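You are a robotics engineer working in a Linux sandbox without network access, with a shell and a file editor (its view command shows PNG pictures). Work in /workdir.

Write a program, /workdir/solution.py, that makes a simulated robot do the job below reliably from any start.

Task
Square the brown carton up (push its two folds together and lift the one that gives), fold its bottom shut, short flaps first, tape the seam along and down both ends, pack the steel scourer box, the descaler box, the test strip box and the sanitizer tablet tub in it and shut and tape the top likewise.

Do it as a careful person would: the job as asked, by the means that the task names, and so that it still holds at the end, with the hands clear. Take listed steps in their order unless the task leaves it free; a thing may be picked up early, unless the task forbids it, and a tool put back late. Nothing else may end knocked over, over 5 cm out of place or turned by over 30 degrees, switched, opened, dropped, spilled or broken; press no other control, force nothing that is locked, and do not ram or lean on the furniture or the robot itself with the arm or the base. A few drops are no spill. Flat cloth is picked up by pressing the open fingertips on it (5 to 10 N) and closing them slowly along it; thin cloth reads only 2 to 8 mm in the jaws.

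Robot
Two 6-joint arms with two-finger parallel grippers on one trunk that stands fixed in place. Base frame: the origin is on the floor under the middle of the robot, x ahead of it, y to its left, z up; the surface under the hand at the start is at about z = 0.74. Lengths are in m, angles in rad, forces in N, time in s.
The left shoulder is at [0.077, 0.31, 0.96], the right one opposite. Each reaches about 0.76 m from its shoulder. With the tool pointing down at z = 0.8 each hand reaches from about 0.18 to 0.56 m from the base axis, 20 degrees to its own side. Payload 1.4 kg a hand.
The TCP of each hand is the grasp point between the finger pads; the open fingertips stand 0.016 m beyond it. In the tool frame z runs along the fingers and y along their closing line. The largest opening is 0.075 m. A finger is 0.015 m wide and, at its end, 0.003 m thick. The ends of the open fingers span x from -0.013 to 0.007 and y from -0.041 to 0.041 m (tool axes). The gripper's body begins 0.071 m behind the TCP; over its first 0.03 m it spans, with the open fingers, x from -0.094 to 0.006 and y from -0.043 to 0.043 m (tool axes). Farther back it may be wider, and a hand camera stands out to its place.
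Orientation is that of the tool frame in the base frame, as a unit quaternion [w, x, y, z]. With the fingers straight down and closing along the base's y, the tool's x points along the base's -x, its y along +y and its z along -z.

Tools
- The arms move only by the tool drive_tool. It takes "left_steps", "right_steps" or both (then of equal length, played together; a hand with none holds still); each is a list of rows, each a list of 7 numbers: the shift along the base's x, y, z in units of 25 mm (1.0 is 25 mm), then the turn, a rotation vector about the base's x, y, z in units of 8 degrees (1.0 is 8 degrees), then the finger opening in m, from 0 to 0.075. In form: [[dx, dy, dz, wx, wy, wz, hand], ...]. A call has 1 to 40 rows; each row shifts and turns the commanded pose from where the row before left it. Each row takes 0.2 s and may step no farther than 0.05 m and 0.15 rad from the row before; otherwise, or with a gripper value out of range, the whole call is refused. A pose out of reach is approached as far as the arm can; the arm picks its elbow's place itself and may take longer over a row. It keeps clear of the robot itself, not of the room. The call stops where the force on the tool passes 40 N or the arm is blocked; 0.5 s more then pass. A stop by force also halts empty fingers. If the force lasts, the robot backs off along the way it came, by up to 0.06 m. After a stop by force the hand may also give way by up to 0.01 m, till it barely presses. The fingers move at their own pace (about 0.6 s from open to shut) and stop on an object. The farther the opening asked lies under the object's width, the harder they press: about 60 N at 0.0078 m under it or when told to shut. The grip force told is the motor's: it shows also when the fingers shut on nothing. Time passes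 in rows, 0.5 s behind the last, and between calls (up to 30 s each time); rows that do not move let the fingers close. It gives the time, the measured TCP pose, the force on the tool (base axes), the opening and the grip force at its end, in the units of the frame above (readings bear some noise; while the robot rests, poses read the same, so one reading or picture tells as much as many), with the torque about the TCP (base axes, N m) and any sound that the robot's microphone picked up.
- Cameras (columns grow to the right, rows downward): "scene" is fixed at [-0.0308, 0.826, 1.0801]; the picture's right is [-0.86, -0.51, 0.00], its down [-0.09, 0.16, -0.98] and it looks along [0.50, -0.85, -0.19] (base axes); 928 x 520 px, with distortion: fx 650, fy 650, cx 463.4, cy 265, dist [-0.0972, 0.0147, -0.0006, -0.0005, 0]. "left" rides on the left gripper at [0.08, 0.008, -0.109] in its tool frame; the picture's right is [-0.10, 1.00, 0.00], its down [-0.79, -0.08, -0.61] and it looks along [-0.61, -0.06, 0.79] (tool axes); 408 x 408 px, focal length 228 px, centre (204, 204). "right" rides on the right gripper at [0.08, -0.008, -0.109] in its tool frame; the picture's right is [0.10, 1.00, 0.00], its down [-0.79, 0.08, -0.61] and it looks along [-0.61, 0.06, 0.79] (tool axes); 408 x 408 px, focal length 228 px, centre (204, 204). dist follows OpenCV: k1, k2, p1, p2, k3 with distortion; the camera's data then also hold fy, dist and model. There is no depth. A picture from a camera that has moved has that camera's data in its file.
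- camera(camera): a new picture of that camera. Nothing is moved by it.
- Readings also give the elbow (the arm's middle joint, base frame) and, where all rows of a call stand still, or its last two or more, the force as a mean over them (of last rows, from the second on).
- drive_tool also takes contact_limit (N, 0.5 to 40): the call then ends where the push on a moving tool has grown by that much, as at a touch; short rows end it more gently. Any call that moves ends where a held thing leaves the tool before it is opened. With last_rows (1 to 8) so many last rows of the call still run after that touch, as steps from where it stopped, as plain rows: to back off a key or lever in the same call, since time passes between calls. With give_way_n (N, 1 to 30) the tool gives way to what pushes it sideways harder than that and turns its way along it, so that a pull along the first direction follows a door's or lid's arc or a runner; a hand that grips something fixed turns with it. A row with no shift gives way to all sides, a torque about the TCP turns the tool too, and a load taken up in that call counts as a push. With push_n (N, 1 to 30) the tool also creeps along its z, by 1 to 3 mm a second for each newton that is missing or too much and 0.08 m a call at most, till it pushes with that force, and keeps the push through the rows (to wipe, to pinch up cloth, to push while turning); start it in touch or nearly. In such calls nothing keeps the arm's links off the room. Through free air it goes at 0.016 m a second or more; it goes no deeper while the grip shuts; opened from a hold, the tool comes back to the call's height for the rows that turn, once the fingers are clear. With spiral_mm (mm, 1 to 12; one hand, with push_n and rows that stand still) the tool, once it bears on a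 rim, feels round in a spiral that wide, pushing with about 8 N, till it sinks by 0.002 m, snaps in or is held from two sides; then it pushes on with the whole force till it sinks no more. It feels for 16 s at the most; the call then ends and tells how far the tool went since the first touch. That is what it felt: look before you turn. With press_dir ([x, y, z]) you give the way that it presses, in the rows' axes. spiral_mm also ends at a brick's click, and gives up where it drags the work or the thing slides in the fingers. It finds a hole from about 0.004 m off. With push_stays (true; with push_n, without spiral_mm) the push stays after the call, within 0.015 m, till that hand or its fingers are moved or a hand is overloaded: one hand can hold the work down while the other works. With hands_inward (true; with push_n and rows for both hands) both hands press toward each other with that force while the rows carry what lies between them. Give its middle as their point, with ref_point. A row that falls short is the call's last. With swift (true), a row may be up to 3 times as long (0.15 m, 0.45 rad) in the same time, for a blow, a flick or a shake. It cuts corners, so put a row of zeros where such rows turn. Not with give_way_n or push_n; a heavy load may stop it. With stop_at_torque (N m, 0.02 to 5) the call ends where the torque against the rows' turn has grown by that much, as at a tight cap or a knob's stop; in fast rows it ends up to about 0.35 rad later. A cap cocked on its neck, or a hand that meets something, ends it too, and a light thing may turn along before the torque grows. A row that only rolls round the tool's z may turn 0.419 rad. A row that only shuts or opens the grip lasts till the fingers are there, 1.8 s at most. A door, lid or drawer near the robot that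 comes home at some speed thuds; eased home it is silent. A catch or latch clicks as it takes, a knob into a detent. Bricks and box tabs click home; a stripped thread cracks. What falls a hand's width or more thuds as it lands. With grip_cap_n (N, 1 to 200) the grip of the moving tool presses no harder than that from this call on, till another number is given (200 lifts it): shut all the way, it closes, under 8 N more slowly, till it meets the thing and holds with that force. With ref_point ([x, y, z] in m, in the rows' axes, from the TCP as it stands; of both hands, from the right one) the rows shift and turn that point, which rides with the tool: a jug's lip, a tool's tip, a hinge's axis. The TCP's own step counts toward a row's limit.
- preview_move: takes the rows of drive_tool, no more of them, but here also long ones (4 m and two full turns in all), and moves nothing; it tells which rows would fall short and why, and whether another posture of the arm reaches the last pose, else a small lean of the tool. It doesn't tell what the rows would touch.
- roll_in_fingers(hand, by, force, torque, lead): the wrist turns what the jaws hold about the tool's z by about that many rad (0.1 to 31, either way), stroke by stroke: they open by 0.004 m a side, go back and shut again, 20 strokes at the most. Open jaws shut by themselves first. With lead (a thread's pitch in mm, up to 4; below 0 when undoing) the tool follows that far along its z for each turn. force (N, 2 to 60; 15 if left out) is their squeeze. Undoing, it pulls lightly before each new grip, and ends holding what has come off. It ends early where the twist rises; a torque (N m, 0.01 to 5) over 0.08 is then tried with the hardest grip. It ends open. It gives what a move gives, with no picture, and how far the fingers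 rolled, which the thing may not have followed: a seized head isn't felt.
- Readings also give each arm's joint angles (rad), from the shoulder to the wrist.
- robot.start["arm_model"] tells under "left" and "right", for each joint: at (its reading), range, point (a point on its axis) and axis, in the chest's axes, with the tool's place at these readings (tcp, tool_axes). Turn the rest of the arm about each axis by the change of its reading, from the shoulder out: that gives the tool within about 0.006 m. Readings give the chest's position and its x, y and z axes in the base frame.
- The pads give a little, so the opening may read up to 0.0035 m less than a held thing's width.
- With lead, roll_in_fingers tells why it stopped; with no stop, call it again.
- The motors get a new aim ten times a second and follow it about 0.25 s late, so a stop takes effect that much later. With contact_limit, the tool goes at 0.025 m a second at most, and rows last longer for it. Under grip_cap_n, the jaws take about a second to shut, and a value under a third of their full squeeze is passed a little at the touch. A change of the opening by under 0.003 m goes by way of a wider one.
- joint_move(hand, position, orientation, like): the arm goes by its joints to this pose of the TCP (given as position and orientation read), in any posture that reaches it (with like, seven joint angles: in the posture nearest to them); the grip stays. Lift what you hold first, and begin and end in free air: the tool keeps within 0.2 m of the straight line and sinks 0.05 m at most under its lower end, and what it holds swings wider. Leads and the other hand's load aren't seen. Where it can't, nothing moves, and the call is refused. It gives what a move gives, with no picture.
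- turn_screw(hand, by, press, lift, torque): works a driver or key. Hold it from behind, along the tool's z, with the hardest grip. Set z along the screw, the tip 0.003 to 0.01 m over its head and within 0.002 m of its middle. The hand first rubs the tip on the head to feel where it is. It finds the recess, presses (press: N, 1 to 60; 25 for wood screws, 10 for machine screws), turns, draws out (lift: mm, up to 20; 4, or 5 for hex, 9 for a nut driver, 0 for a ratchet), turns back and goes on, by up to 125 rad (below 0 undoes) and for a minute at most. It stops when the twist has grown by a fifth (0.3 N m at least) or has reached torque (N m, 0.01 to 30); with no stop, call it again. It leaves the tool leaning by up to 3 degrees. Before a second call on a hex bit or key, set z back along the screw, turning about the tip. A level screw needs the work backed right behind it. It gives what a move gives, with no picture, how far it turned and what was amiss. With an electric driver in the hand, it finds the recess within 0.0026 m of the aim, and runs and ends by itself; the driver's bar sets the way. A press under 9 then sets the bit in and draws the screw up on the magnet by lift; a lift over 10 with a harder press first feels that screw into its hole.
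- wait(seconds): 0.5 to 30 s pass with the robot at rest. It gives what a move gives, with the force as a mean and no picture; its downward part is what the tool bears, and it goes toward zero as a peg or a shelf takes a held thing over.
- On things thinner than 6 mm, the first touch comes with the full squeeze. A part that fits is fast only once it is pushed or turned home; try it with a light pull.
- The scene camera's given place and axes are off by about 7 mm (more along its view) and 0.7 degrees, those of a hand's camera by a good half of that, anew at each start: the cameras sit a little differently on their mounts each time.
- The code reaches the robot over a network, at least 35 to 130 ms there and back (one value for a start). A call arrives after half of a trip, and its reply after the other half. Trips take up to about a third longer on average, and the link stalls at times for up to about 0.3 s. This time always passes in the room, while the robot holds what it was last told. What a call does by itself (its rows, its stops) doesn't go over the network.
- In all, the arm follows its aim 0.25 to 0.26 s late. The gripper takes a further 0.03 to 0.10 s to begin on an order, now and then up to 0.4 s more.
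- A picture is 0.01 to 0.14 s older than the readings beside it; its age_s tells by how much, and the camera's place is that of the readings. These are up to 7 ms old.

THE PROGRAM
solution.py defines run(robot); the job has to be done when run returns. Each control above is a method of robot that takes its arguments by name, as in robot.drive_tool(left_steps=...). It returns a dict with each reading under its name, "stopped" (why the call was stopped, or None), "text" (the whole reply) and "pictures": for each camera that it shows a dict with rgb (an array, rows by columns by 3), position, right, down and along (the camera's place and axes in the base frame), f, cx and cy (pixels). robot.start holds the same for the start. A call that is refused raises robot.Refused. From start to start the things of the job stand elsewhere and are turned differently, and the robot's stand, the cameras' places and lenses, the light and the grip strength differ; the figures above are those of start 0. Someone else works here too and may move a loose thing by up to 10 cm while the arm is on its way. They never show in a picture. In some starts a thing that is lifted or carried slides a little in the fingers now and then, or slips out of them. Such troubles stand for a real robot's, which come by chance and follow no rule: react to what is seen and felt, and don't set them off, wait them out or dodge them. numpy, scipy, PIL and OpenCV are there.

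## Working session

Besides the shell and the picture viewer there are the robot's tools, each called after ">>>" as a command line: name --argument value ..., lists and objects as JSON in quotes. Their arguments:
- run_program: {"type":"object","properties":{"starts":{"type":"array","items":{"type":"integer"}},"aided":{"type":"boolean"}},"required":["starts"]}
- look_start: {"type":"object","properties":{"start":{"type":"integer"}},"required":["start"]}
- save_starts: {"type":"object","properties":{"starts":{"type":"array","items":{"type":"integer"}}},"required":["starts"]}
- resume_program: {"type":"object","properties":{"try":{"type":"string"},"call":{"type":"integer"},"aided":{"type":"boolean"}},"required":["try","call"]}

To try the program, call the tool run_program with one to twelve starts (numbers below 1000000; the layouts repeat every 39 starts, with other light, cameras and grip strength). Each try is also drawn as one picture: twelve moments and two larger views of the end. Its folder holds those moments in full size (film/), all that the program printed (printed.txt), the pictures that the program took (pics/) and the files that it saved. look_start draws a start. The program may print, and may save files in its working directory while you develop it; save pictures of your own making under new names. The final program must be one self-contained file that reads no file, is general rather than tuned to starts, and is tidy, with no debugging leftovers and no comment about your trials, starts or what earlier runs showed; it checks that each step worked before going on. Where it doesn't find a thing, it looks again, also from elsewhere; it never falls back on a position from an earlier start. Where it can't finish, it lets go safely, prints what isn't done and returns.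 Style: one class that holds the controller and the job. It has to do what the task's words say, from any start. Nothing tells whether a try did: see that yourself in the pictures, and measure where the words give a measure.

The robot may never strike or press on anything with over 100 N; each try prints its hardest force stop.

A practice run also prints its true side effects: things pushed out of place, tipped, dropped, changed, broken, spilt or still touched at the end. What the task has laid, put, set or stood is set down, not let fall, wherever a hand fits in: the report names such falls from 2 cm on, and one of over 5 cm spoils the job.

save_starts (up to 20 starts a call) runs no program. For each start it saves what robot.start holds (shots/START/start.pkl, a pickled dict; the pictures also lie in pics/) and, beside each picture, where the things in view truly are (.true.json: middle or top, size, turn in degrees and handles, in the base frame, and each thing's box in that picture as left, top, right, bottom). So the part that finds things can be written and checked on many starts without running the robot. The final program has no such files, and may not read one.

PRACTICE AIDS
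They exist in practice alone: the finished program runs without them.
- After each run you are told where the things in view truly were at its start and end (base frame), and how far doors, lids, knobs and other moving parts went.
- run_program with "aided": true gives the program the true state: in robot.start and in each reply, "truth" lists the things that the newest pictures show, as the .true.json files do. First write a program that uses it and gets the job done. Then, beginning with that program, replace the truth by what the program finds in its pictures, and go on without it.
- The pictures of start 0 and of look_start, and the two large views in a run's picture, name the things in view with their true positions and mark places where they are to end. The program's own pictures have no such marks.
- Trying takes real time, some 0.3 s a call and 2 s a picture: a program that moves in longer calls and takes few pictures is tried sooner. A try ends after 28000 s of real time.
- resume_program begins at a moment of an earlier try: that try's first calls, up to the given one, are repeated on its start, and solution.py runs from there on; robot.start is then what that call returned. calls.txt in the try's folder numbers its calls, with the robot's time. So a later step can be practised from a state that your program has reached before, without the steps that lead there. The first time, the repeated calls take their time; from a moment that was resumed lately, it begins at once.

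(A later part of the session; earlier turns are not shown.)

>>> run_program --starts '[40,43,59,64,75,41,44,53,56,68,71,74]'

```text
start 40: the program ran to its end; ended at 1235 s after 558 calls; force stops 0; side effects: none; picture: runs/076_start40/film.png
truly, at the start (base frame, m): brown carton middle [0.346, -0.127, 0.742], turned -77.0 degrees; steel scourer box middle [0.237, 0.113, 0.762], turned 82.0 degrees; brown carton inside top [0.298, -0.138, 0.828], turned -77.0 degrees; descaler box middle [0.411, 0.077, 0.758], turned 177.0 degrees; test strip box middle [0.375, 0.175, 0.753], turned -10.0 degrees; sanitizer tablet tub middle [0.574, 0.072, 0.762], turned 130.0 degrees; brown carton left wall middle [0.339, -0.093, 0.749], turned to 2.0 degrees (shut 90.0, open 0.0); brown carton back wall middle [0.384, -0.293, 0.752], turned to 178.0 degrees (shut 90.0, open 0.0); brown carton front bottom flap middle [0.25, -0.149, 0.742], turned to 0.0 degrees (shut 90.0, open 0.0); brown carton left bottom flap middle [0.246, -0.114, 0.749], turned to 0.0 degrees (shut 90.0, open 0.0); brown carton front top flap middle [0.443, -0.106, 0.742], turned to 0.0 degrees (shut 90.0, open 0.0); brown carton back bottom flap middle [0.287, -0.315, 0.752], turned to 0.0 degrees (shut 90.0, open 0.0); brown carton left top flap middle [0.431, -0.072, 0.749], turned to 0.0 degrees (shut 90.0, open 0.0); brown carton back top flap middle [0.48, -0.271, 0.752], turned to 0.0 degrees (shut 90.0, open 0.0); blue tea towel middle [0.382, 0.352, 0.764], its own corners [[0.32, 0.448, 0.742], [0.338, 0.317, 0.741], [0.362, 0.25, 0.742], [0.518, 0.431, 0.742]], 27% lying open; red tape gun middle [0.395, -0.482, 0.769], turned 1.0 degrees
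truly, at the end (base frame, m): brown carton middle [0.487, -0.177, 0.797], turned -76.0 degrees; brown carton right top flap middle [0.422, -0.278, 0.847], turned to 93.1 degrees (shut 90.0, open 0.0); brown carton right wall middle [0.434, -0.319, 0.797], turned to 87.8 degrees (shut 90.0, open 0.0); red tape gun middle [0.385, -0.483, 0.769], turned 0.0 degrees; brown carton back top flap middle [0.362, -0.215, 0.853], turned to 90.1 degrees (shut 90.0, open 0.0); blue tea towel middle [0.382, 0.352, 0.764], its own corners [[0.32, 0.448, 0.742], [0.338, 0.317, 0.741], [0.362, 0.25, 0.742], [0.518, 0.431, 0.742]], 27% lying open; brown carton front top flap middle [0.445, -0.187, 0.853], turned to 90.3 degrees (shut 90.0, open 0.0); brown carton back wall middle [0.32, -0.226, 0.797], turned to 92.2 degrees (shut 90.0, open 0.0); brown carton left top flap middle [0.386, -0.125, 0.848], turned to 91.2 degrees (shut 90.0, open 0.0)
truly, parts that move: brown carton left wall turns from 90 (shut) to 0 (open) degrees: 2 at the start, 2 to 135 on the way, 87.8 at the end; brown carton back wall turns from 90 (shut) to 0 (open) degrees: 178 at the start, 45 to 178 on the way, 92.2 at the end; brown carton front bottom flap turns from 90 (shut) to 0 (open) degrees: 0 at the start, -1.5 to 90.5 on the way, 90 at the end; brown carton left bottom flap turns from 90 (shut) to 0 (open) degrees: 0 at the start, 0 to 166.4 on the way, 89.7 at the end; brown carton front top flap turns from 90 (shut) to 0 (open) degrees: 0 at the start, 0 to 90.3 on the way, 90.3 at the end; brown carton back bottom flap turns from 90 (shut) to 0 (open) degrees: 0 at the start, -14.1 to 90.4 on the way, 90 at the end; brown carton left top flap turns from 90 (shut) to 0 (open) degrees: 0 at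 the start, 0 to 150.9 on the way, 91.2 at the end; brown carton back top flap turns from 90 (shut) to 0 (open) degrees: 0 at the start, -12.6 to 90.3 on the way, 90.1 at the end
257 pack_next Trouble: a move was stopped (stopped in row 4 (right hand): the held thing left the tool; the commanded pose is now the measured one).
380 fold_long_flaps Trouble: a move was stopped (stopped in row 3 (left hand): the arm was blocked (hand on something outside); the commanded pose is now the measured one).
406 fold_long_flaps Trouble: a move was stopped (stopped in row 3 (left hand): the arm was blocked; the commanded pose is now the measured one).
done 558

start 43: the program ran to its end; ended at 1245 s after 538 calls; force stops 0; side effects: none; picture: runs/076_start43/film.png
truly, at the start (base frame, m): brown carton middle [0.327, -0.147, 0.742], turned -75.0 degrees; steel scourer box middle [0.341, 0.059, 0.762], turned -89.0 degrees; brown carton inside top [0.279, -0.16, 0.828], turned -75.0 degrees; descaler box middle [0.469, 0.084, 0.758], turned 40.0 degrees; test strip box middle [0.348, 0.151, 0.753], turned 7.0 degrees; sanitizer tablet tub middle [0.654, 0.022, 0.762], turned 12.0 degrees; brown carton back wall middle [0.372, -0.311, 0.752], turned to 178.0 degrees (shut 90.0, open 0.0); brown carton left wall middle [0.318, -0.113, 0.749], turned to 2.0 degrees (shut 90.0, open 0.0); brown carton front top flap middle [0.422, -0.121, 0.742], turned to 0.0 degrees (shut 90.0, open 0.0); brown carton left top flap middle [0.409, -0.088, 0.749], turned to 0.0 degrees (shut 90.0, open 0.0); brown carton back top flap middle [0.467, -0.284, 0.752], turned to 0.0 degrees (shut 90.0, open 0.0); brown carton right wall middle [0.382, -0.345, 0.745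], turned to 2.0 degrees (shut 90.0, open 0.0); brown carton front bottom flap middle [0.232, -0.173, 0.742], turned to 0.0 degrees (shut 90.0, open 0.0); brown carton left bottom flap middle [0.226, -0.138, 0.749], turned to 0.0 degrees (shut 90.0, open 0.0); brown carton back bottom flap middle [0.277, -0.337, 0.752], turned to 0.0 degrees (shut 90.0, open 0.0); brown carton right bottom flap middle [0.29, -0.37, 0.745], turned to -0.0 degrees (shut 90.0, open 0.0)
truly, at the end (base frame, m): brown carton middle [0.45, -0.176, 0.797], turned -73.0 degrees; brown carton right top flap middle [0.389, -0.28, 0.846], turned to 94.4 degrees (shut 90.0, open 0.0); brown carton right wall middle [0.402, -0.321, 0.797], turned to 87.7 degrees (shut 90.0, open 0.0); brown carton back top flap middle [0.327, -0.22, 0.853], turned to 90.1 degrees (shut 90.0, open 0.0); red tape gun middle [0.442, -0.482, 0.769], turned 6.0 degrees; blue tea towel middle [0.382, 0.352, 0.764], its own corners [[0.32, 0.448, 0.742], [0.338, 0.317, 0.741], [0.362, 0.25, 0.742], [0.518, 0.431, 0.742]], 27% lying open; brown carton front top flap middle [0.408, -0.189, 0.853], turned to 90.2 degrees (shut 90.0, open 0.0); brown carton back wall middle [0.285, -0.233, 0.797], turned to 92.3 degrees (shut 90.0, open 0.0); brown carton left top flap middle [0.346, -0.129, 0.849], turned to 90.5 degrees (shut 90.0, open 0.0); brown carton back bottom flap middle [0.327, -0.22, 0.742], turned to 90.0 degrees (shut 90.0, open 0.0)
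truly, parts that move: brown carton back wall turns from 90 (shut) to 0 (open) degrees: 178 at the start, 45 to 178 on the way, 92.3 at the end; brown carton left wall turns from 90 (shut) to 0 (open) degrees: 2 at the start, 2 to 135 on the way, 87.7 at the end; brown carton front top flap turns from 90 (shut) to 0 (open) degrees: 0 at the start, -0.1 to 90.3 on the way, 90.2 at the end; brown carton left top flap turns from 90 (shut) to 0 (open) degrees: 0 at the start, 0 to 149.9 on the way, 90.5 at the end; brown carton back top flap turns from 90 (shut) to 0 (open) degrees: 0 at the start, -10.3 to 90.3 on the way, 90.1 at the end; brown carton right wall turns from 90 (shut) to 0 (open) degrees: 2 at the start, 2 to 135 on the way, 87.7 at the end; brown carton front bottom flap turns from 90 (shut) to 0 (open) degrees: 0 at the start, -1.5 to 90.6 on the way, 90 at the end; brown carton left bottom flap turns from 90 (shut) to 0 (open) degrees: 0 at the start, 0 to 166.4 on the way, 89.7 at the end
291 pack_next Trouble: a move was stopped (stopped in row 8 (right hand): the held thing left the tool; the commanded pose is now the measured one).
done 538

start 59: the program ran to its end; ended at 1118 s after 508 calls; force stops 0; side effects: none; picture: runs/076_start59/film.png
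truly, at the start (base frame, m): brown carton middle [0.541, -0.135, 0.742], turned -123.0 degrees; steel scourer box middle [0.303, 0.049, 0.762], turned -60.0 degrees; brown carton inside top [0.499, -0.109, 0.828], turned -123.0 degrees; descaler box middle [0.53, 0.088, 0.758], turned -82.0 degrees; test strip box middle [0.423, 0.088, 0.753], turned 9.0 degrees; sanitizer tablet tub middle [0.652, 0.084, 0.762], turned -148.0 degrees; brown carton back bottom flap middle [0.366, -0.225, 0.752], turned to 0.0 degrees (shut 90.0, open 0.0); brown carton right bottom flap middle [0.35, -0.256, 0.745], turned to -0.0 degrees (shut 90.0, open 0.0); brown carton back wall middle [0.449, -0.278, 0.752], turned to 178.0 degrees (shut 90.0, open 0.0); brown carton right wall middle [0.429, -0.308, 0.745], turned to 2.0 degrees (shut 90.0, open 0.0); blue tea towel middle [0.432, 0.352, 0.764], its own corners [[0.37, 0.448, 0.742], [0.388, 0.317, 0.741], [0.412, 0.25, 0.742], [0.568, 0.431, 0.742]], 27% lying open; brown carton front bottom flap middle [0.458, -0.082, 0.742], turned to 0.0 degrees (shut 90.0, open 0.0); brown carton left bottom flap middle [0.48, -0.054, 0.749], turned to 0.0 degrees (shut 90.0, open 0.0); brown carton back top flap middle [0.532, -0.332, 0.752], turned to 0.0 degrees (shut 90.0, open 0.0); brown carton left wall middle [0.56, -0.106, 0.749], turned to 2.0 degrees (shut 90.0, open 0.0); brown carton front top flap middle [0.624, -0.189, 0.742], turned to 0.0 degrees (shut 90.0, open 0.0)
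truly, at the end (base frame, m): brown carton middle [0.459, -0.172, 0.797], turned -71.0 degrees; brown carton right top flap middle [0.403, -0.279, 0.848], turned to 90.9 degrees (shut 90.0, open 0.0); brown carton back top flap middle [0.338, -0.222, 0.853], turned to 90.1 degrees (shut 90.0, open 0.0); brown carton right wall middle [0.418, -0.319, 0.797], turned to 87.7 degrees (shut 90.0, open 0.0); brown carton front top flap middle [0.418, -0.187, 0.853], turned to 90.2 degrees (shut 90.0, open 0.0); brown carton back wall middle [0.297, -0.236, 0.797], turned to 92.3 degrees (shut 90.0, open 0.0); blue tea towel middle [0.432, 0.352, 0.764], its own corners [[0.37, 0.448, 0.742], [0.388, 0.317, 0.741], [0.412, 0.25, 0.742], [0.568, 0.431, 0.742]], 27% lying open; red tape gun middle [0.538, -0.463, 0.769], turned -11.0 degrees; brown carton left top flap middle [0.353, -0.13, 0.848], turned to 91.2 degrees (shut 90.0, open 0.0); brown carton back bottom flap middle [0.338, -0.222, 0.742], turned to 90.0 degrees (shut 90.0, open 0.0)
truly, parts that move: brown carton back bottom flap turns from 90 (shut) to 0 (open) degrees: 0 at the start, -8 to 90.5 on the way, 90 at the end; brown carton right bottom flap turns from 90 (shut) to 0 (open) degrees: -0 at the start, -0 to 161.2 on the way, 89.7 at the end; brown carton back wall turns from 90 (shut) to 0 (open) degrees: 178 at the start, 45 to 178 on the way, 92.3 at the end; brown carton right wall turns from 90 (shut) to 0 (open) degrees: 2 at the start, 2 to 135 on the way, 87.7 at the end; brown carton front bottom flap turns from 90 (shut) to 0 (open) degrees: 0 at the start, -0.2 to 90.5 on the way, 90.2 at the end; brown carton left bottom flap turns from 90 (shut) to 0 (open) degrees: 0 at the start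, 0 to 168.1 on the way, 89.7 at the end; brown carton back top flap turns from 90 (shut) to 0 (open) degrees: 0 at the start, -11.4 to 90.2 on the way, 90.1 at the end; brown carton left wall turns from 90 (shut) to 0 (open) degrees: 2 at the start, 2 to 135 on the way, 87.7 at the end
done 508

start 64: the program ran to its end; ended at 1491 s after 624 calls; force stops 0; side effects: none; picture: runs/076_start64/film.png
truly, at the start (base frame, m): brown carton middle [0.306, -0.004, 0.742], turned -81.0 degrees; steel scourer box middle [0.275, 0.208, 0.762], turned 102.0 degrees; brown carton inside top [0.257, -0.011, 0.828], turned -81.0 degrees; descaler box middle [0.639, 0.211, 0.758], turned 98.0 degrees; test strip box middle [0.369, 0.238, 0.753], turned -56.0 degrees; sanitizer tablet tub middle [0.5, 0.185, 0.762], turned -10.0 degrees; brown carton left wall middle [0.301, 0.031, 0.749], turned to 2.0 degrees (shut 90.0, open 0.0); brown carton left bottom flap middle [0.207, 0.016, 0.749], turned to 0.0 degrees (shut 90.0, open 0.0); brown carton front bottom flap middle [0.209, -0.019, 0.742], turned to 0.0 degrees (shut 90.0, open 0.0); brown carton left top flap middle [0.394, 0.046, 0.749], turned to 0.0 degrees (shut 90.0, open 0.0); brown carton front top flap middle [0.404, 0.012, 0.742], turned to 0.0 degrees (shut 90.0, open 0.0); brown carton back wall middle [0.333, -0.171, 0.752], turned to 178.0 degrees (shut 90.0, open 0.0); brown carton back bottom flap middle [0.235, -0.187, 0.752], turned to 0.0 degrees (shut 90.0, open 0.0); brown carton right wall middle [0.339, -0.206, 0.745], turned to 2.0 degrees (shut 90.0, open 0.0); brown carton right bottom flap middle [0.245, -0.221, 0.745], turned to -0.0 degrees (shut 90.0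, open 0.0); brown carton back top flap middle [0.431, -0.156, 0.752], turned to 0.0 degrees (shut 90.0, open 0.0)
truly, at the end (base frame, m): brown carton middle [0.492, -0.176, 0.797], turned -71.0 degrees; red tape gun middle [0.315, -0.607, 0.769], turned -16.0 degrees; brown carton right wall middle [0.452, -0.323, 0.797], turned to 87.7 degrees (shut 90.0, open 0.0); brown carton right top flap middle [0.436, -0.283, 0.845], turned to 95.5 degrees (shut 90.0, open 0.0); brown carton back top flap middle [0.371, -0.226, 0.853], turned to 90.3 degrees (shut 90.0, open 0.0); blue tea towel middle [0.382, 0.452, 0.764], its own corners [[0.32, 0.548, 0.742], [0.337, 0.417, 0.741], [0.362, 0.351, 0.742], [0.518, 0.532, 0.742]], 27% lying open; brown carton back wall middle [0.331, -0.24, 0.797], turned to 92.3 degrees (shut 90.0, open 0.0); brown carton front top flap middle [0.451, -0.19, 0.853], turned to 90.3 degrees (shut 90.0, open 0.0); brown carton back bottom flap middle [0.371, -0.226, 0.742], turned to 90.0 degrees (shut 90.0, open 0.0); brown carton left top flap middle [0.387, -0.133, 0.848], turned to 91.0 degrees (shut 90.0, open 0.0)
truly, parts that move: brown carton left wall turns from 90 (shut) to 0 (open) degrees: 2 at the start, 2 to 135 on the way, 87.7 at the end; brown carton left bottom flap turns from 90 (shut) to 0 (open) degrees: 0 at the start, 0 to 167.8 on the way, 89.7 at the end; brown carton front bottom flap turns from 90 (shut) to 0 (open) degrees: 0 at the start, -1.5 to 90.5 on the way, 90.2 at the end; brown carton left top flap turns from 90 (shut) to 0 (open) degrees: 0 at the start, 0 to 150.9 on the way, 91 at the end; brown carton front top flap turns from 90 (shut) to 0 (open) degrees: 0 at the start, -0.6 to 90.3 on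 the way, 90.3 at the end; brown carton back wall turns from 90 (shut) to 0 (open) degrees: 178 at the start, 45 to 178 on the way, 92.3 at the end; brown carton back bottom flap turns from 90 (shut) to 0 (open) degrees: 0 at the start, -9.6 to 90.4 on the way, 90 at the end; brown carton right wall turns from 90 (shut) to 0 (open) degrees: 2 at the start, 2 to 135 on the way, 87.7 at the end
544 put_gun Trouble: the tape gun cannot be reached.
585 put_gun Trouble: the tape gun cannot be reached.
620 put_gun Trouble: the tape gun cannot be reached.
END 624 putting the tape gun back Failed('a step has failed three times')

start 75: the program ran to its end; ended at 1168 s after 517 calls; force stops 0; side effects: none; picture: runs/076_start75/film.png
truly, at the start (base frame, m): steel scourer box middle [0.34, 0.034, 0.762], turned -14.0 degrees; brown carton inside top [0.326, -0.161, 0.828], turned -77.0 degrees; descaler box middle [0.446, 0.073, 0.758], turned -79.0 degrees; test strip box middle [0.364, 0.143, 0.753], turned 100.0 degrees; sanitizer tablet tub middle [0.606, -0.024, 0.762], turned 17.0 degrees; blue tea towel middle [0.432, 0.352, 0.764], its own corners [[0.37, 0.448, 0.742], [0.388, 0.317, 0.741], [0.412, 0.25, 0.742], [0.568, 0.431, 0.742]], 27% lying open; brown carton left bottom flap middle [0.275, -0.136, 0.749], turned to 0.0 degrees (shut 90.0, open 0.0); brown carton front bottom flap middle [0.278, -0.172, 0.742], turned to 0.0 degrees (shut 90.0, open 0.0); brown carton left wall middle [0.367, -0.116, 0.749], turned to 2.0 degrees (shut 90.0, open 0.0); brown carton back bottom flap middle [0.316, -0.337, 0.752], turned to 0.0 degrees (shut 90.0, open 0.0); brown carton back wall middle [0.412, -0.316, 0.752], turned to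 178.0 degrees (shut 90.0, open 0.0); brown carton left top flap middle [0.46, -0.095, 0.749], turned to 0.0 degrees (shut 90.0, open 0.0); brown carton right bottom flap middle [0.327, -0.371, 0.745], turned to -0.0 degrees (shut 90.0, open 0.0); brown carton front top flap middle [0.471, -0.128, 0.742], turned to 0.0 degrees (shut 90.0, open 0.0); brown carton right wall middle [0.42, -0.35, 0.745], turned to 2.0 degrees (shut 90.0, open 0.0); brown carton back top flap middle [0.508, -0.294, 0.752], turned to 0.0 degrees (shut 90.0, open 0.0)
truly, at the end (base frame, m): brown carton middle [0.475, -0.166, 0.797], turned -76.0 degrees; brown carton right top flap middle [0.409, -0.266, 0.849], turned to 90.1 degrees (shut 90.0, open 0.0); brown carton right wall middle [0.421, -0.308, 0.797], turned to 88.0 degrees (shut 90.0, open 0.0); brown carton back top flap middle [0.35, -0.203, 0.853], turned to 90.0 degrees (shut 90.0, open 0.0); blue tea towel middle [0.432, 0.352, 0.764], its own corners [[0.37, 0.448, 0.742], [0.388, 0.317, 0.741], [0.412, 0.25, 0.742], [0.568, 0.431, 0.742]], 27% lying open; red tape gun middle [0.493, -0.487, 0.769], turned 2.0 degrees; brown carton front top flap middle [0.433, -0.176, 0.853], turned to 90.2 degrees (shut 90.0, open 0.0); brown carton back wall middle [0.308, -0.213, 0.797], turned to 92.0 degrees (shut 90.0, open 0.0); brown carton left top flap middle [0.374, -0.113, 0.849], turned to 89.9 degrees (shut 90.0, open 0.0); brown carton back bottom flap middle [0.35, -0.203, 0.742], turned to 90.0 degrees (shut 90.0, open 0.0)
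truly, parts that move: brown carton left bottom flap turns from 90 (shut) to 0 (open) degrees: 0 at the start, 0 to 165.5 on the way, 89.7 at the end; brown carton front bottom flap turns from 90 (shut) to 0 (open) degrees: 0 at the start, 0 to 90.6 on the way, 90 at the end; brown carton left wall turns from 90 (shut) to 0 (open) degrees: 2 at the start, 2 to 135 on the way, 88 at the end; brown carton back bottom flap turns from 90 (shut) to 0 (open) degrees: 0 at the start, -10.8 to 90.4 on the way, 90 at the end; brown carton back wall turns from 90 (shut) to 0 (open) degrees: 178 at the start, 45 to 178 on the way, 92 at the end; brown carton left top flap turns from 90 (shut) to 0 (open) degrees: 0 at the start, 0 to 149.2 on the way, 89.9 at the end; brown carton right bottom flap turns from 90 (shut) to 0 (open) degrees: -0 at the start, -0 to 159.3 on the way, 89.7 at the end; brown carton front top flap turns from 90 (shut) to 0 (open) degrees: 0 at the start, 0 to 90.3 on the way, 90.2 at the end
294 pack_next Trouble: a move was stopped (stopped in row 8 (right hand): the held thing left the tool; the commanded pose is now the measured one).
done 517

start 41: the program ran to its end; ended at 1161 s after 478 calls; force stops 0; side effects: none; picture: runs/076_start41/film.png
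truly, at the start (base frame, m): steel scourer box middle [0.227, 0.022, 0.762], turned 179.0 degrees; brown carton inside top [0.313, -0.17, 0.828], turned -89.0 degrees; descaler box middle [0.35, 0.025, 0.758], turned 177.0 degrees; test strip box middle [0.51, 0.141, 0.753], turned -4.0 degrees; sanitizer tablet tub middle [0.461, 0.026, 0.762], turned 116.0 degrees; brown carton left wall middle [0.361, -0.133, 0.749], turned to 2.0 degrees (shut 90.0, open 0.0); brown carton front bottom flap middle [0.263, -0.171, 0.742], turned to 0.0 degrees (shut 90.0, open 0.0); brown carton left bottom flap middle [0.266, -0.136, 0.749], turned to 0.0 degrees (shut 90.0, open 0.0); brown carton back wall middle [0.366, -0.338, 0.752], turned to 178.0 degrees (shut 90.0, open 0.0); blue tea towel middle [0.332, 0.302, 0.764], its own corners [[0.27, 0.398, 0.742], [0.288, 0.267, 0.741], [0.312, 0.2, 0.742], [0.468, 0.381, 0.742]], 27% lying open; brown carton back bottom flap middle [0.268, -0.341, 0.752], turned to 0.0 degrees (shut 90.0, open 0.0); brown carton front top flap middle [0.461, -0.166, 0.742], turned to 0.0 degrees (shut 90.0, open 0.0); brown carton left top flap middle [0.456, -0.131, 0.749], turned to 0.0 degrees (shut 90.0, open 0.0); brown carton right wall middle [0.367, -0.373, 0.745], turned to 2.0 degrees (shut 90.0, open 0.0); brown carton back top flap middle [0.465, -0.336, 0.752], turned to 0.0 degrees (shut 90.0, open 0.0); brown carton right bottom flap middle [0.272, -0.376, 0.745], turned to -0.0 degrees (shut 90.0, open 0.0)
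truly, at the end (base frame, m): brown carton middle [0.453, -0.183, 0.797], turned -75.0 degrees; brown carton right top flap middle [0.39, -0.285, 0.845], turned to 95.4 degrees (shut 90.0, open 0.0); brown carton right wall middle [0.403, -0.326, 0.797], turned to 87.7 degrees (shut 90.0, open 0.0); brown carton back top flap middle [0.329, -0.223, 0.853], turned to 90.1 degrees (shut 90.0, open 0.0); red tape gun middle [0.346, -0.522, 0.769], turned -9.0 degrees; brown carton front top flap middle [0.412, -0.194, 0.853], turned to 90.2 degrees (shut 90.0, open 0.0); blue tea towel middle [0.332, 0.302, 0.764], its own corners [[0.27, 0.398, 0.742], [0.288, 0.267, 0.741], [0.312, 0.2, 0.742], [0.468, 0.381, 0.742]], 27% lying open; brown carton back wall middle [0.288, -0.235, 0.797], turned to 92.3 degrees (shut 90.0, open 0.0); brown carton left top flap middle [0.351, -0.132, 0.849], turned to 90.5 degrees (shut 90.0, open 0.0); brown carton back bottom flap middle [0.329, -0.223, 0.742], turned to 90.0 degrees (shut 90.0, open 0.0); carton leaflet middle [0.666, -0.327, 0.873], turned -94.0 degrees; cream linen tray middle [0.602, 0.329, 0.755], turned -91.0 degrees
truly, parts that move: brown carton left wall turns from 90 (shut) to 0 (open) degrees: 2 at the start, 2 to 135 on the way, 87.7 at the end; brown carton front bottom flap turns from 90 (shut) to 0 (open) degrees: 0 at the start, 0 to 90.6 on the way, 90 at the end; brown carton left bottom flap turns from 90 (shut) to 0 (open) degrees: 0 at the start, 0 to 169.6 on the way, 89.7 at the end; brown carton back wall turns from 90 (shut) to 0 (open) degrees: 178 at the start, 45 to 178 on the way, 92.3 at the end; brown carton back bottom flap turns from 90 (shut) to 0 (open) degrees: 0 at the start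, -10.2 to 90.4 on the way, 90 at the end; brown carton front top flap turns from 90 (shut) to 0 (open) degrees: 0 at the start, 0 to 90.3 on the way, 90.2 at the end; brown carton left top flap turns from 90 (shut) to 0 (open) degrees: 0 at the start, 0 to 150.5 on the way, 90.5 at the end; brown carton right wall turns from 90 (shut) to 0 (open) degrees: 2 at the start, 2 to 135 on the way, 87.7 at the end
done 478

start 44: the program ran to its end; ended at 1247 s after 562 calls; force stops 0; side effects: none; picture: runs/076_start44/film.png
truly, at the start (base frame, m): brown carton middle [0.492, 0.012, 0.742], turned -111.0 degrees; steel scourer box middle [0.35, 0.253, 0.762], turned -80.0 degrees; brown carton inside top [0.446, 0.03, 0.828], turned -111.0 degrees; descaler box middle [0.56, 0.266, 0.758], turned 30.0 degrees; test strip box middle [0.441, 0.224, 0.753], turned -99.0 degrees; sanitizer tablet tub middle [0.748, 0.148, 0.762], turned 171.0 degrees; brown carton back bottom flap middle [0.338, -0.11, 0.752], turned to 0.0 degrees (shut 90.0, open 0.0); brown carton right bottom flap middle [0.328, -0.144, 0.745], turned to -0.0 degrees (shut 90.0, open 0.0); brown carton back wall middle [0.43, -0.146, 0.752], turned to 178.0 degrees (shut 90.0, open 0.0); brown carton front bottom flap middle [0.4, 0.048, 0.742], turned to 0.0 degrees (shut 90.0, open 0.0); brown carton left bottom flap middle [0.416, 0.079, 0.749], turned to 0.0 degrees (shut 90.0, open 0.0); blue tea towel middle [0.482, 0.452, 0.764], its own corners [[0.42, 0.548, 0.742], [0.437, 0.417, 0.741], [0.462, 0.351, 0.742], [0.618, 0.532, 0.742]], 27% lying open; brown carton left wall middle [0.505, 0.045, 0.749], turned to 2.0 degrees (shut 90.0, open 0.0); brown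 carton back top flap middle [0.522, -0.182, 0.752], turned to 0.0 degrees (shut 90.0, open 0.0); brown carton front top flap middle [0.584, -0.024, 0.742], turned to 0.0 degrees (shut 90.0, open 0.0); brown carton left top flap middle [0.593, 0.01, 0.749], turned to 0.0 degrees (shut 90.0, open 0.0)
truly, at the end (base frame, m): brown carton middle [0.497, -0.17, 0.797], turned -74.0 degrees; brown carton right top flap middle [0.435, -0.273, 0.846], turned to 93.9 degrees (shut 90.0, open 0.0); brown carton back top flap middle [0.374, -0.212, 0.853], turned to 90.3 degrees (shut 90.0, open 0.0); brown carton right wall middle [0.449, -0.314, 0.797], turned to 87.7 degrees (shut 90.0, open 0.0); blue tea towel middle [0.482, 0.452, 0.764], its own corners [[0.42, 0.548, 0.742], [0.437, 0.417, 0.741], [0.462, 0.351, 0.742], [0.618, 0.532, 0.742]], 27% lying open; brown carton front top flap middle [0.456, -0.182, 0.853], turned to 90.2 degrees (shut 90.0, open 0.0); red tape gun middle [0.492, -0.394, 0.769], turned -1.0 degrees; brown carton back wall middle [0.332, -0.224, 0.797], turned to 92.3 degrees (shut 90.0, open 0.0); brown carton left top flap middle [0.394, -0.121, 0.848], turned to 91.1 degrees (shut 90.0, open 0.0); brown carton back bottom flap middle [0.374, -0.212, 0.742], turned to 90.0 degrees (shut 90.0, open 0.0)
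truly, parts that move: brown carton back bottom flap turns from 90 (shut) to 0 (open) degrees: 0 at the start, -9.8 to 90.4 on the way, 90 at the end; brown carton right bottom flap turns from 90 (shut) to 0 (open) degrees: -0 at the start, -0 to 157.9 on the way, 89.7 at the end; brown carton back wall turns from 90 (shut) to 0 (open) degrees: 178 at the start, 45 to 178 on the way, 92.3 at the end; brown carton front bottom flap turns from 90 (shut) to 0 (open) degrees: 0 at the start, -1.5 to 90.5 on the way, 90 at the end; brown carton left bottom flap turns from 90 (shut) to 0 (open) degrees: 0 at the start, 0 to 168 on the way, 89.7 at the end; brown carton left wall turns from 90 (shut) to 0 (open) degrees: 2 at the start, 2 to 135 on the way, 87.7 at the end; brown carton back top flap turns from 90 (shut) to 0 (open) degrees: 0 at the start, -9.6 to 90.3 on the way, 90.3 at the end; brown carton front top flap turns from 90 (shut) to 0 (open) degrees: 0 at the start, -1.3 to 90.3 on the way, 90.2 at the end
41 stand_gun Trouble: a move was stopped (out of reach).
done 562

start 53: the program ran to its end; ended at 465 s after 256 calls; force stops 0; side effects: none; picture: runs/076_start53/film.png
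truly, at the start (base frame, m): steel scourer box middle [0.206, 0.098, 0.762], turned 92.0 degrees; brown carton inside top [0.293, -0.184, 0.828], turned -112.0 degrees; descaler box middle [0.538, -0.008, 0.758], turned -128.0 degrees; test strip box middle [0.297, 0.118, 0.753], turned 84.0 degrees; sanitizer tablet tub middle [0.308, -0.002, 0.762], turned -3.0 degrees; brown carton left bottom flap middle [0.264, -0.135, 0.749], turned to 0.0 degrees (shut 90.0, open 0.0); brown carton back wall middle [0.276, -0.36, 0.752], turned to 178.0 degrees (shut 90.0, open 0.0); brown carton back top flap middle [0.368, -0.397, 0.752], turned to 0.0 degrees (shut 90.0, open 0.0); brown carton back bottom flap middle [0.184, -0.324, 0.752], turned to 0.0 degrees (shut 90.0, open 0.0); brown carton left wall middle [0.352, -0.17, 0.749], turned to 2.0 degrees (shut 90.0, open 0.0); brown carton front bottom flap middle [0.247, -0.166, 0.742], turned to 0.0 degrees (shut 90.0, open 0.0); brown carton front top flap middle [0.431, -0.239, 0.742], turned to 0.0 degrees (shut 90.0, open 0.0); brown carton left top flap middle [0.44, -0.205, 0.749], turned to 0.0 degrees (shut 90.0, open 0.0); blue tea towel middle [0.332, 0.302, 0.764], its own corners [[0.27, 0.398, 0.742], [0.288, 0.267, 0.741], [0.312, 0.2, 0.742], [0.468, 0.381, 0.742]], 27% lying open; red tape gun middle [0.384, -0.525, 0.769], turned -7.0 degrees; carton leaflet middle [0.705, -0.325, 0.873], turned -93.0 degrees
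truly, at the end (base frame, m): brown carton middle [0.441, -0.079, 0.742], turned -102.0 degrees; steel scourer box middle [0.206, 0.098, 0.762], turned 92.0 degrees; brown carton inside top [0.392, -0.068, 0.828], turned -102.0 degrees; descaler box middle [0.562, 0.072, 0.758], turned -148.0 degrees; test strip box middle [0.297, 0.118, 0.753], turned 84.0 degrees; sanitizer tablet tub middle [0.28, 0.001, 0.763], turned -11.0 degrees; brown carton back bottom flap middle [0.308, -0.224, 0.751], turned to 0.3 degrees (shut 90.0, open 0.0); brown carton left bottom flap middle [0.355, -0.024, 0.749], turned to -0.5 degrees (shut 90.0, open 0.0); brown carton left wall middle [0.448, -0.044, 0.749], turned to 2.0 degrees (shut 90.0, open 0.0); brown carton front bottom flap middle [0.344, -0.058, 0.742], turned to 0.2 degrees (shut 90.0, open 0.0); brown carton back wall middle [0.404, -0.245, 0.752], turned to 178.0 degrees (shut 90.0, open 0.0); brown carton left top flap middle [0.541, -0.065, 0.749], turned to 0.0 degrees (shut 90.0, open 0.0); brown carton front top flap middle [0.537, -0.1, 0.742], turned to 0.2 degrees (shut 90.0, open 0.0); brown carton back top flap middle [0.501, -0.266, 0.752], turned to -0.4 degrees (shut 90.0, open 0.0); blue tea towel middle [0.332, 0.302, 0.764], its own corners [[0.27, 0.398, 0.742], [0.288, 0.267, 0.741], [0.312, 0.2, 0.742], [0.468, 0.381, 0.742]], 27% lying open; cream linen tray middle [0.6, 0.325, 0.755], turned -90.0 degrees
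truly, parts that move: brown carton left bottom flap turns from 90 (shut) to 0 (open) degrees: 0 at the start, -1.7 to 0.1 on the way, -0.5 at the end; brown carton back wall turns from 90 (shut) to 0 (open) degrees: 178 at the start, 178 to 178 on the way, 178 at the end; brown carton back top flap turns from 90 (shut) to 0 (open) degrees: 0 at the start, -3.1 to 0 on the way, -0.4 at the end; brown carton back bottom flap turns from 90 (shut) to 0 (open) degrees: 0 at the start, 0 to 0.6 on the way, 0.3 at the end; brown carton left wall turns from 90 (shut) to 0 (open) degrees: 2 at the start, 2 to 2 on the way, 2 at the end; brown carton front bottom flap turns from 90 (shut) to 0 (open) degrees: 0 at the start, 0 to 2.1 on the way, 0.2 at the end; brown carton front top flap turns from 90 (shut) to 0 (open) degrees: 0 at the start, 0 to 0.3 on the way, 0.2 at the end; brown carton left top flap turns from 90 (shut) to 0 (open) degrees: 0 at the start, 0 to 0.2 on the way, 0 at the end
86 square_up Trouble: the fold does not give.
176 square_up Trouble: the fold does not give.
248 square_up Trouble: the fold does not give.
END 256 squaring the carton up Failed('the carton does not stay square')

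start 56: the program ran to its end; ended at 1324 s after 581 calls; force stops 0; side effects: none; picture: runs/076_start56/film.png
truly, at the start (base frame, m): brown carton middle [0.34, -0.115, 0.742], turned -90.0 degrees; steel scourer box middle [0.211, 0.147, 0.762], turned -105.0 degrees; brown carton inside top [0.29, -0.115, 0.828], turned -90.0 degrees; descaler box middle [0.414, 0.145, 0.758], turned -129.0 degrees; test strip box middle [0.305, 0.047, 0.753], turned 168.0 degrees; sanitizer tablet tub middle [0.511, 0.067, 0.762], turned 114.0 degrees; brown carton left wall middle [0.34, -0.08, 0.749], turned to 2.0 degrees (shut 90.0, open 0.0); brown carton left bottom flap middle [0.245, -0.08, 0.749], turned to 0.0 degrees (shut 90.0, open 0.0); brown carton front bottom flap middle [0.241, -0.115, 0.742], turned to 0.0 degrees (shut 90.0, open 0.0); brown carton left top flap middle [0.435, -0.08, 0.749], turned to 0.0 degrees (shut 90.0, open 0.0); brown carton back wall middle [0.34, -0.285, 0.752], turned to 178.0 degrees (shut 90.0, open 0.0); brown carton front top flap middle [0.439, -0.115, 0.742], turned to 0.0 degrees (shut 90.0, open 0.0); brown carton back bottom flap middle [0.241, -0.285, 0.752], turned to 0.0 degrees (shut 90.0, open 0.0); blue tea towel middle [0.332, 0.352, 0.764], its own corners [[0.27, 0.448, 0.742], [0.288, 0.317, 0.741], [0.312, 0.25, 0.742], [0.468, 0.431, 0.742]], 27% lying open; brown carton back top flap middle [0.439, -0.285, 0.752], turned to 0.0 degrees (shut 90.0, open 0.0); red tape gun middle [0.349, -0.49, 0.769], turned 0.0 degrees
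truly, at the end (base frame, m): brown carton middle [0.446, -0.186, 0.797], turned -72.0 degrees; brown carton right top flap middle [0.387, -0.291, 0.847], turned to 92.2 degrees (shut 90.0, open 0.0); brown carton right wall middle [0.402, -0.332, 0.797], turned to 87.7 degrees (shut 90.0, open 0.0); brown carton back top flap middle [0.324, -0.232, 0.853], turned to 90.1 degrees (shut 90.0, open 0.0); red tape gun middle [0.337, -0.494, 0.769], turned -1.0 degrees; brown carton front top flap middle [0.405, -0.199, 0.853], turned to 90.2 degrees (shut 90.0, open 0.0); blue tea towel middle [0.332, 0.352, 0.764], its own corners [[0.27, 0.448, 0.742], [0.288, 0.317, 0.741], [0.312, 0.25, 0.742], [0.468, 0.431, 0.742]], 27% lying open; brown carton back wall middle [0.283, -0.245, 0.797], turned to 92.3 degrees (shut 90.0, open 0.0); brown carton left top flap middle [0.342, -0.14, 0.848], turned to 91.1 degrees (shut 90.0, open 0.0); brown carton back bottom flap middle [0.324, -0.232, 0.742], turned to 90.0 degrees (shut 90.0, open 0.0); brown carton front bottom flap middle [0.405, -0.199, 0.742], turned to 90.0 degrees (shut 90.0, open 0.0); cream linen tray middle [0.6, 0.375, 0.755], turned -90.0 degrees
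truly, parts that move: brown carton left wall turns from 90 (shut) to 0 (open) degrees: 2 at the start, 2 to 135 on the way, 87.7 at the end; brown carton left bottom flap turns from 90 (shut) to 0 (open) degrees: 0 at the start, 0 to 166.1 on the way, 89.7 at the end; brown carton front bottom flap turns from 90 (shut) to 0 (open) degrees: 0 at the start, -1.5 to 90.5 on the way, 90 at the end; brown carton left top flap turns from 90 (shut) to 0 (open) degrees: 0 at the start, 0 to 151 on the way, 91.1 at the end; brown carton back wall turns from 90 (shut) to 0 (open) degrees: 178 at the start, 45 to 178 on the way, 92.3 at the end; brown carton front top flap turns from 90 (shut) to 0 (open) degrees: 0 at the start, 0 to 90.3 on the way, 90.2 at the end; brown carton back bottom flap turns from 90 (shut) to 0 (open) degrees: 0 at the start, -11.9 to 90.4 on the way, 90 at the end; brown carton back top flap turns from 90 (shut) to 0 (open) degrees: 0 at the start, -10.4 to 90.3 on the way, 90.1 at the end
346 pack_next Trouble: a move was stopped (stopped in row 4 (left hand): the held thing left the tool; the commanded pose is now the measured one).
done 581

start 68: the program ran to its end; ended at 1152 s after 498 calls; force stops 0; side effects: none; picture: runs/076_start68/film.png
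truly, at the start (base frame, m): brown carton middle [0.546, -0.149, 0.742], turned -124.0 degrees; steel scourer box middle [0.348, 0.096, 0.762], turned 107.0 degrees; brown carton inside top [0.505, -0.121, 0.828], turned -124.0 degrees; descaler box middle [0.575, 0.098, 0.758], turned -128.0 degrees; test strip box middle [0.471, 0.094, 0.753], turned -123.0 degrees; sanitizer tablet tub middle [0.709, 0.046, 0.762], turned -125.0 degrees; brown carton back bottom flap middle [0.37, -0.235, 0.752], turned to 0.0 degrees (shut 90.0, open 0.0); brown carton right bottom flap middle [0.353, -0.266, 0.745], turned to -0.0 degrees (shut 90.0, open 0.0); brown carton back wall middle [0.452, -0.29, 0.752], turned to 178.0 degrees (shut 90.0, open 0.0); brown carton front bottom flap middle [0.464, -0.094, 0.742], turned to 0.0 degrees (shut 90.0, open 0.0); brown carton left bottom flap middle [0.487, -0.067, 0.749], turned to 0.0 degrees (shut 90.0, open 0.0); brown carton back top flap middle [0.534, -0.345, 0.752], turned to 0.0 degrees (shut 90.0, open 0.0); brown carton left wall middle [0.566, -0.12, 0.749], turned to 2.0 degrees (shut 90.0, open 0.0); blue tea towel middle [0.482, 0.352, 0.764], its own corners [[0.42, 0.448, 0.742], [0.438, 0.317, 0.741], [0.462, 0.25, 0.742], [0.618, 0.431, 0.742]], 27% lying open; brown carton front top flap middle [0.629, -0.204, 0.742], turned to 0.0 degrees (shut 90.0, open 0.0); brown carton left top flap middle [0.645, -0.172, 0.749], turned to 0.0 degrees (shut 90.0, open 0.0)
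truly, at the end (base frame, m): brown carton middle [0.495, -0.18, 0.797], turned -79.0 degrees; brown carton right top flap middle [0.424, -0.278, 0.847], turned to 93.0 degrees (shut 90.0, open 0.0); brown carton right wall middle [0.434, -0.32, 0.797], turned to 87.8 degrees (shut 90.0, open 0.0); brown carton back top flap middle [0.368, -0.212, 0.853], turned to 90.1 degrees (shut 90.0, open 0.0); brown carton front top flap middle [0.452, -0.189, 0.853], turned to 90.2 degrees (shut 90.0, open 0.0); brown carton back wall middle [0.326, -0.22, 0.797], turned to 92.2 degrees (shut 90.0, open 0.0); blue tea towel middle [0.482, 0.352, 0.764], its own corners [[0.42, 0.448, 0.742], [0.438, 0.317, 0.741], [0.462, 0.25, 0.742], [0.618, 0.431, 0.742]], 27% lying open; red tape gun middle [0.555, -0.489, 0.769], turned 3.0 degrees; brown carton left top flap middle [0.396, -0.123, 0.848], turned to 90.9 degrees (shut 90.0, open 0.0); brown carton back bottom flap middle [0.368, -0.212, 0.742], turned to 90.0 degrees (shut 90.0, open 0.0); brown carton front bottom flap middle [0.452, -0.189, 0.742], turned to 90.0 degrees (shut 90.0, open 0.0)
truly, parts that move: brown carton back bottom flap turns from 90 (shut) to 0 (open) degrees: 0 at the start, -8 to 90.4 on the way, 90 at the end; brown carton right bottom flap turns from 90 (shut) to 0 (open) degrees: -0 at the start, -0 to 160.1 on the way, 89.7 at the end; brown carton back wall turns from 90 (shut) to 0 (open) degrees: 178 at the start, 45 to 178 on the way, 92.2 at the end; brown carton front bottom flap turns from 90 (shut) to 0 (open) degrees: 0 at the start, 0 to 90.5 on the way, 90 at the end; brown carton left bottom flap turns from 90 (shut) to 0 (open) degrees: 0 at the start, 0 to 168.8 on the way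, 89.7 at the end; brown carton back top flap turns from 90 (shut) to 0 (open) degrees: 0 at the start, -12.1 to 90.4 on the way, 90.1 at the end; brown carton left wall turns from 90 (shut) to 0 (open) degrees: 2 at the start, 2 to 135 on the way, 87.8 at the end; brown carton front top flap turns from 90 (shut) to 0 (open) degrees: 0 at the start, -1.4 to 90.3 on the way, 90.2 at the end
120 tape_seam Trouble: tape is missing on the seam.
done 498

start 71: the program ran to its end; ended at 1128 s after 495 calls; force stops 0; side effects: none; picture: runs/076_start71/film.png
truly, at the start (base frame, m): brown carton middle [0.326, -0.157, 0.742], turned -65.0 degrees; steel scourer box middle [0.241, 0.043, 0.762], turned -86.0 degrees; brown carton inside top [0.281, -0.178, 0.828], turned -65.0 degrees; descaler box middle [0.481, 0.042, 0.758], turned -20.0 degrees; test strip box middle [0.357, 0.085, 0.753], turned 67.0 degrees; sanitizer tablet tub middle [0.632, 0.037, 0.762], turned -92.0 degrees; brown carton back bottom flap middle [0.309, -0.353, 0.752], turned to 0.0 degrees (shut 90.0, open 0.0); brown carton back wall middle [0.398, -0.311, 0.752], turned to 178.0 degrees (shut 90.0, open 0.0); brown carton front bottom flap middle [0.237, -0.199, 0.742], turned to 0.0 degrees (shut 90.0, open 0.0); brown carton left bottom flap middle [0.225, -0.165, 0.749], turned to 0.0 degrees (shut 90.0, open 0.0); brown carton left wall middle [0.311, -0.125, 0.749], turned to 2.0 degrees (shut 90.0, open 0.0); brown carton left top flap middle [0.397, -0.085, 0.749], turned to 0.0 degrees (shut 90.0, open 0.0); blue tea towel middle [0.382, 0.302, 0.764], its own corners [[0.32, 0.398, 0.742], [0.338, 0.267, 0.741], [0.362, 0.2, 0.742], [0.518,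 0.381, 0.742]], 27% lying open; brown carton back top flap middle [0.488, -0.269, 0.752], turned to 0.0 degrees (shut 90.0, open 0.0); brown carton front top flap middle [0.416, -0.115, 0.742], turned to 0.0 degrees (shut 90.0, open 0.0); red tape gun middle [0.415, -0.516, 0.769], turned 0.0 degrees
truly, at the end (base frame, m): brown carton middle [0.492, -0.161, 0.797], turned -76.0 degrees; brown carton right top flap middle [0.427, -0.263, 0.846], turned to 94.7 degrees (shut 90.0, open 0.0); brown carton right wall middle [0.439, -0.304, 0.797], turned to 87.7 degrees (shut 90.0, open 0.0); brown carton back top flap middle [0.367, -0.2, 0.853], turned to 90.2 degrees (shut 90.0, open 0.0); red tape gun middle [0.41, -0.517, 0.769], turned 0.0 degrees; blue tea towel middle [0.382, 0.302, 0.764], its own corners [[0.32, 0.398, 0.742], [0.338, 0.267, 0.741], [0.362, 0.2, 0.742], [0.518, 0.381, 0.742]], 27% lying open; brown carton front top flap middle [0.45, -0.172, 0.853], turned to 90.3 degrees (shut 90.0, open 0.0); brown carton back wall middle [0.325, -0.211, 0.797], turned to 92.3 degrees (shut 90.0, open 0.0); brown carton left top flap middle [0.391, -0.109, 0.848], turned to 91.1 degrees (shut 90.0, open 0.0)
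truly, parts that move: brown carton back bottom flap turns from 90 (shut) to 0 (open) degrees: 0 at the start, -8.8 to 90.4 on the way, 90 at the end; brown carton back wall turns from 90 (shut) to 0 (open) degrees: 178 at the start, 46 to 178 on the way, 92.3 at the end; brown carton front bottom flap turns from 90 (shut) to 0 (open) degrees: 0 at the start, -1.5 to 90.5 on the way, 90 at the end; brown carton left bottom flap turns from 90 (shut) to 0 (open) degrees: 0 at the start, 0 to 165.5 on the way, 89.7 at the end; brown carton left wall turns from 90 (shut) to 0 (open) degrees: 2 at the start, 2 to 134 on the way, 87.7 at the end; brown carton left top flap turns from 90 (shut) to 0 (open) degrees: 0 at the start, 0 to 150.9 on the way, 91.1 at the end; brown carton back top flap turns from 90 (shut) to 0 (open) degrees: 0 at the start, -10.9 to 90.4 on the way, 90.2 at the end; brown carton front top flap turns from 90 (shut) to 0 (open) degrees: 0 at the start, 0 to 90.3 on the way, 90.3 at the end
done 495

start 74: the program ran to its end; ended at 1228 s after 530 calls; force stops 0; side effects: none; picture: runs/076_start74/film.png
truly, at the start (base frame, m): brown carton middle [0.299, -0.11, 0.742], turned -88.0 degrees; steel scourer box middle [0.306, 0.157, 0.762], turned -59.0 degrees; brown carton inside top [0.249, -0.111, 0.828], turned -88.0 degrees; descaler box middle [0.544, 0.128, 0.758], turned -172.0 degrees; test strip box middle [0.395, 0.097, 0.753], turned 86.0 degrees; sanitizer tablet tub middle [0.569, 0.026, 0.762], turned -73.0 degrees; brown carton back wall middle [0.304, -0.28, 0.752], turned to 178.0 degrees (shut 90.0, open 0.0); brown carton back top flap middle [0.403, -0.276, 0.752], turned to 0.0 degrees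 (shut 90.0, open 0.0); brown carton front top flap middle [0.397, -0.106, 0.742], turned to 0.0 degrees (shut 90.0, open 0.0); brown carton left wall middle [0.297, -0.075, 0.749], turned to 2.0 degrees (shut 90.0, open 0.0); brown carton left top flap middle [0.392, -0.071, 0.749], turned to 0.0 degrees (shut 90.0, open 0.0); brown carton back bottom flap middle [0.206, -0.283, 0.752], turned to 0.0 degrees (shut 90.0, open 0.0); brown carton front bottom flap middle [0.2, -0.113, 0.742], turned to 0.0 degrees (shut 90.0, open 0.0); brown carton left bottom flap middle [0.202, -0.078, 0.749], turned to 0.0 degrees (shut 90.0, open 0.0); blue tea towel middle [0.382, 0.352, 0.764], its own corners [[0.32, 0.448, 0.742], [0.338, 0.317, 0.741], [0.362, 0.25, 0.742], [0.518, 0.431, 0.742]], 27% lying open; red tape gun middle [0.423, -0.468, 0.769], turned 4.0 degrees
truly, at the end (base frame, m): brown carton middle [0.475, -0.167, 0.797], turned -76.0 degrees; brown carton right top flap middle [0.409, -0.268, 0.848], turned to 91.0 degrees (shut 90.0, open 0.0); brown carton right wall middle [0.421, -0.309, 0.797], turned to 87.8 degrees (shut 90.0, open 0.0); blue tea towel middle [0.382, 0.352, 0.764], its own corners [[0.32, 0.448, 0.742], [0.338, 0.317, 0.741], [0.362, 0.25, 0.742], [0.518, 0.431, 0.742]], 27% lying open; brown carton back top flap middle [0.35, -0.205, 0.853], turned to 90.2 degrees (shut 90.0, open 0.0); red tape gun middle [0.42, -0.47, 0.769], turned 4.0 degrees; brown carton front top flap middle [0.433, -0.177, 0.853], turned to 90.2 degrees (shut 90.0, open 0.0); brown carton back wall middle [0.308, -0.216, 0.797], turned to 92.2 degrees (shut 90.0, open 0.0); brown carton left top flap middle [0.374, -0.114, 0.849], turned to 90.0 degrees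 (shut 90.0, open 0.0)
truly, parts that move: brown carton back wall turns from 90 (shut) to 0 (open) degrees: 178 at the start, 45 to 178 on the way, 92.2 at the end; brown carton back top flap turns from 90 (shut) to 0 (open) degrees: 0 at the start, -10.7 to 90.3 on the way, 90.2 at the end; brown carton front top flap turns from 90 (shut) to 0 (open) degrees: 0 at the start, 0 to 90.3 on the way, 90.2 at the end; brown carton left wall turns from 90 (shut) to 0 (open) degrees: 2 at the start, 2 to 135 on the way, 87.8 at the end; brown carton left top flap turns from 90 (shut) to 0 (open) degrees: 0 at the start, 0 to 149.3 on the way, 90 at the end; brown carton back bottom flap turns from 90 (shut) to 0 (open) degrees: 0 at the start, -9.9 to 90.4 on the way, 90 at the end; brown carton front bottom flap turns from 90 (shut) to 0 (open) degrees: 0 at the start, -1.5 to 90.5 on the way, 90 at the end; brown carton left bottom flap turns from 90 (shut) to 0 (open) degrees: 0 at the start, 0 to 164.8 on the way, 89.7 at the end
done 530
```

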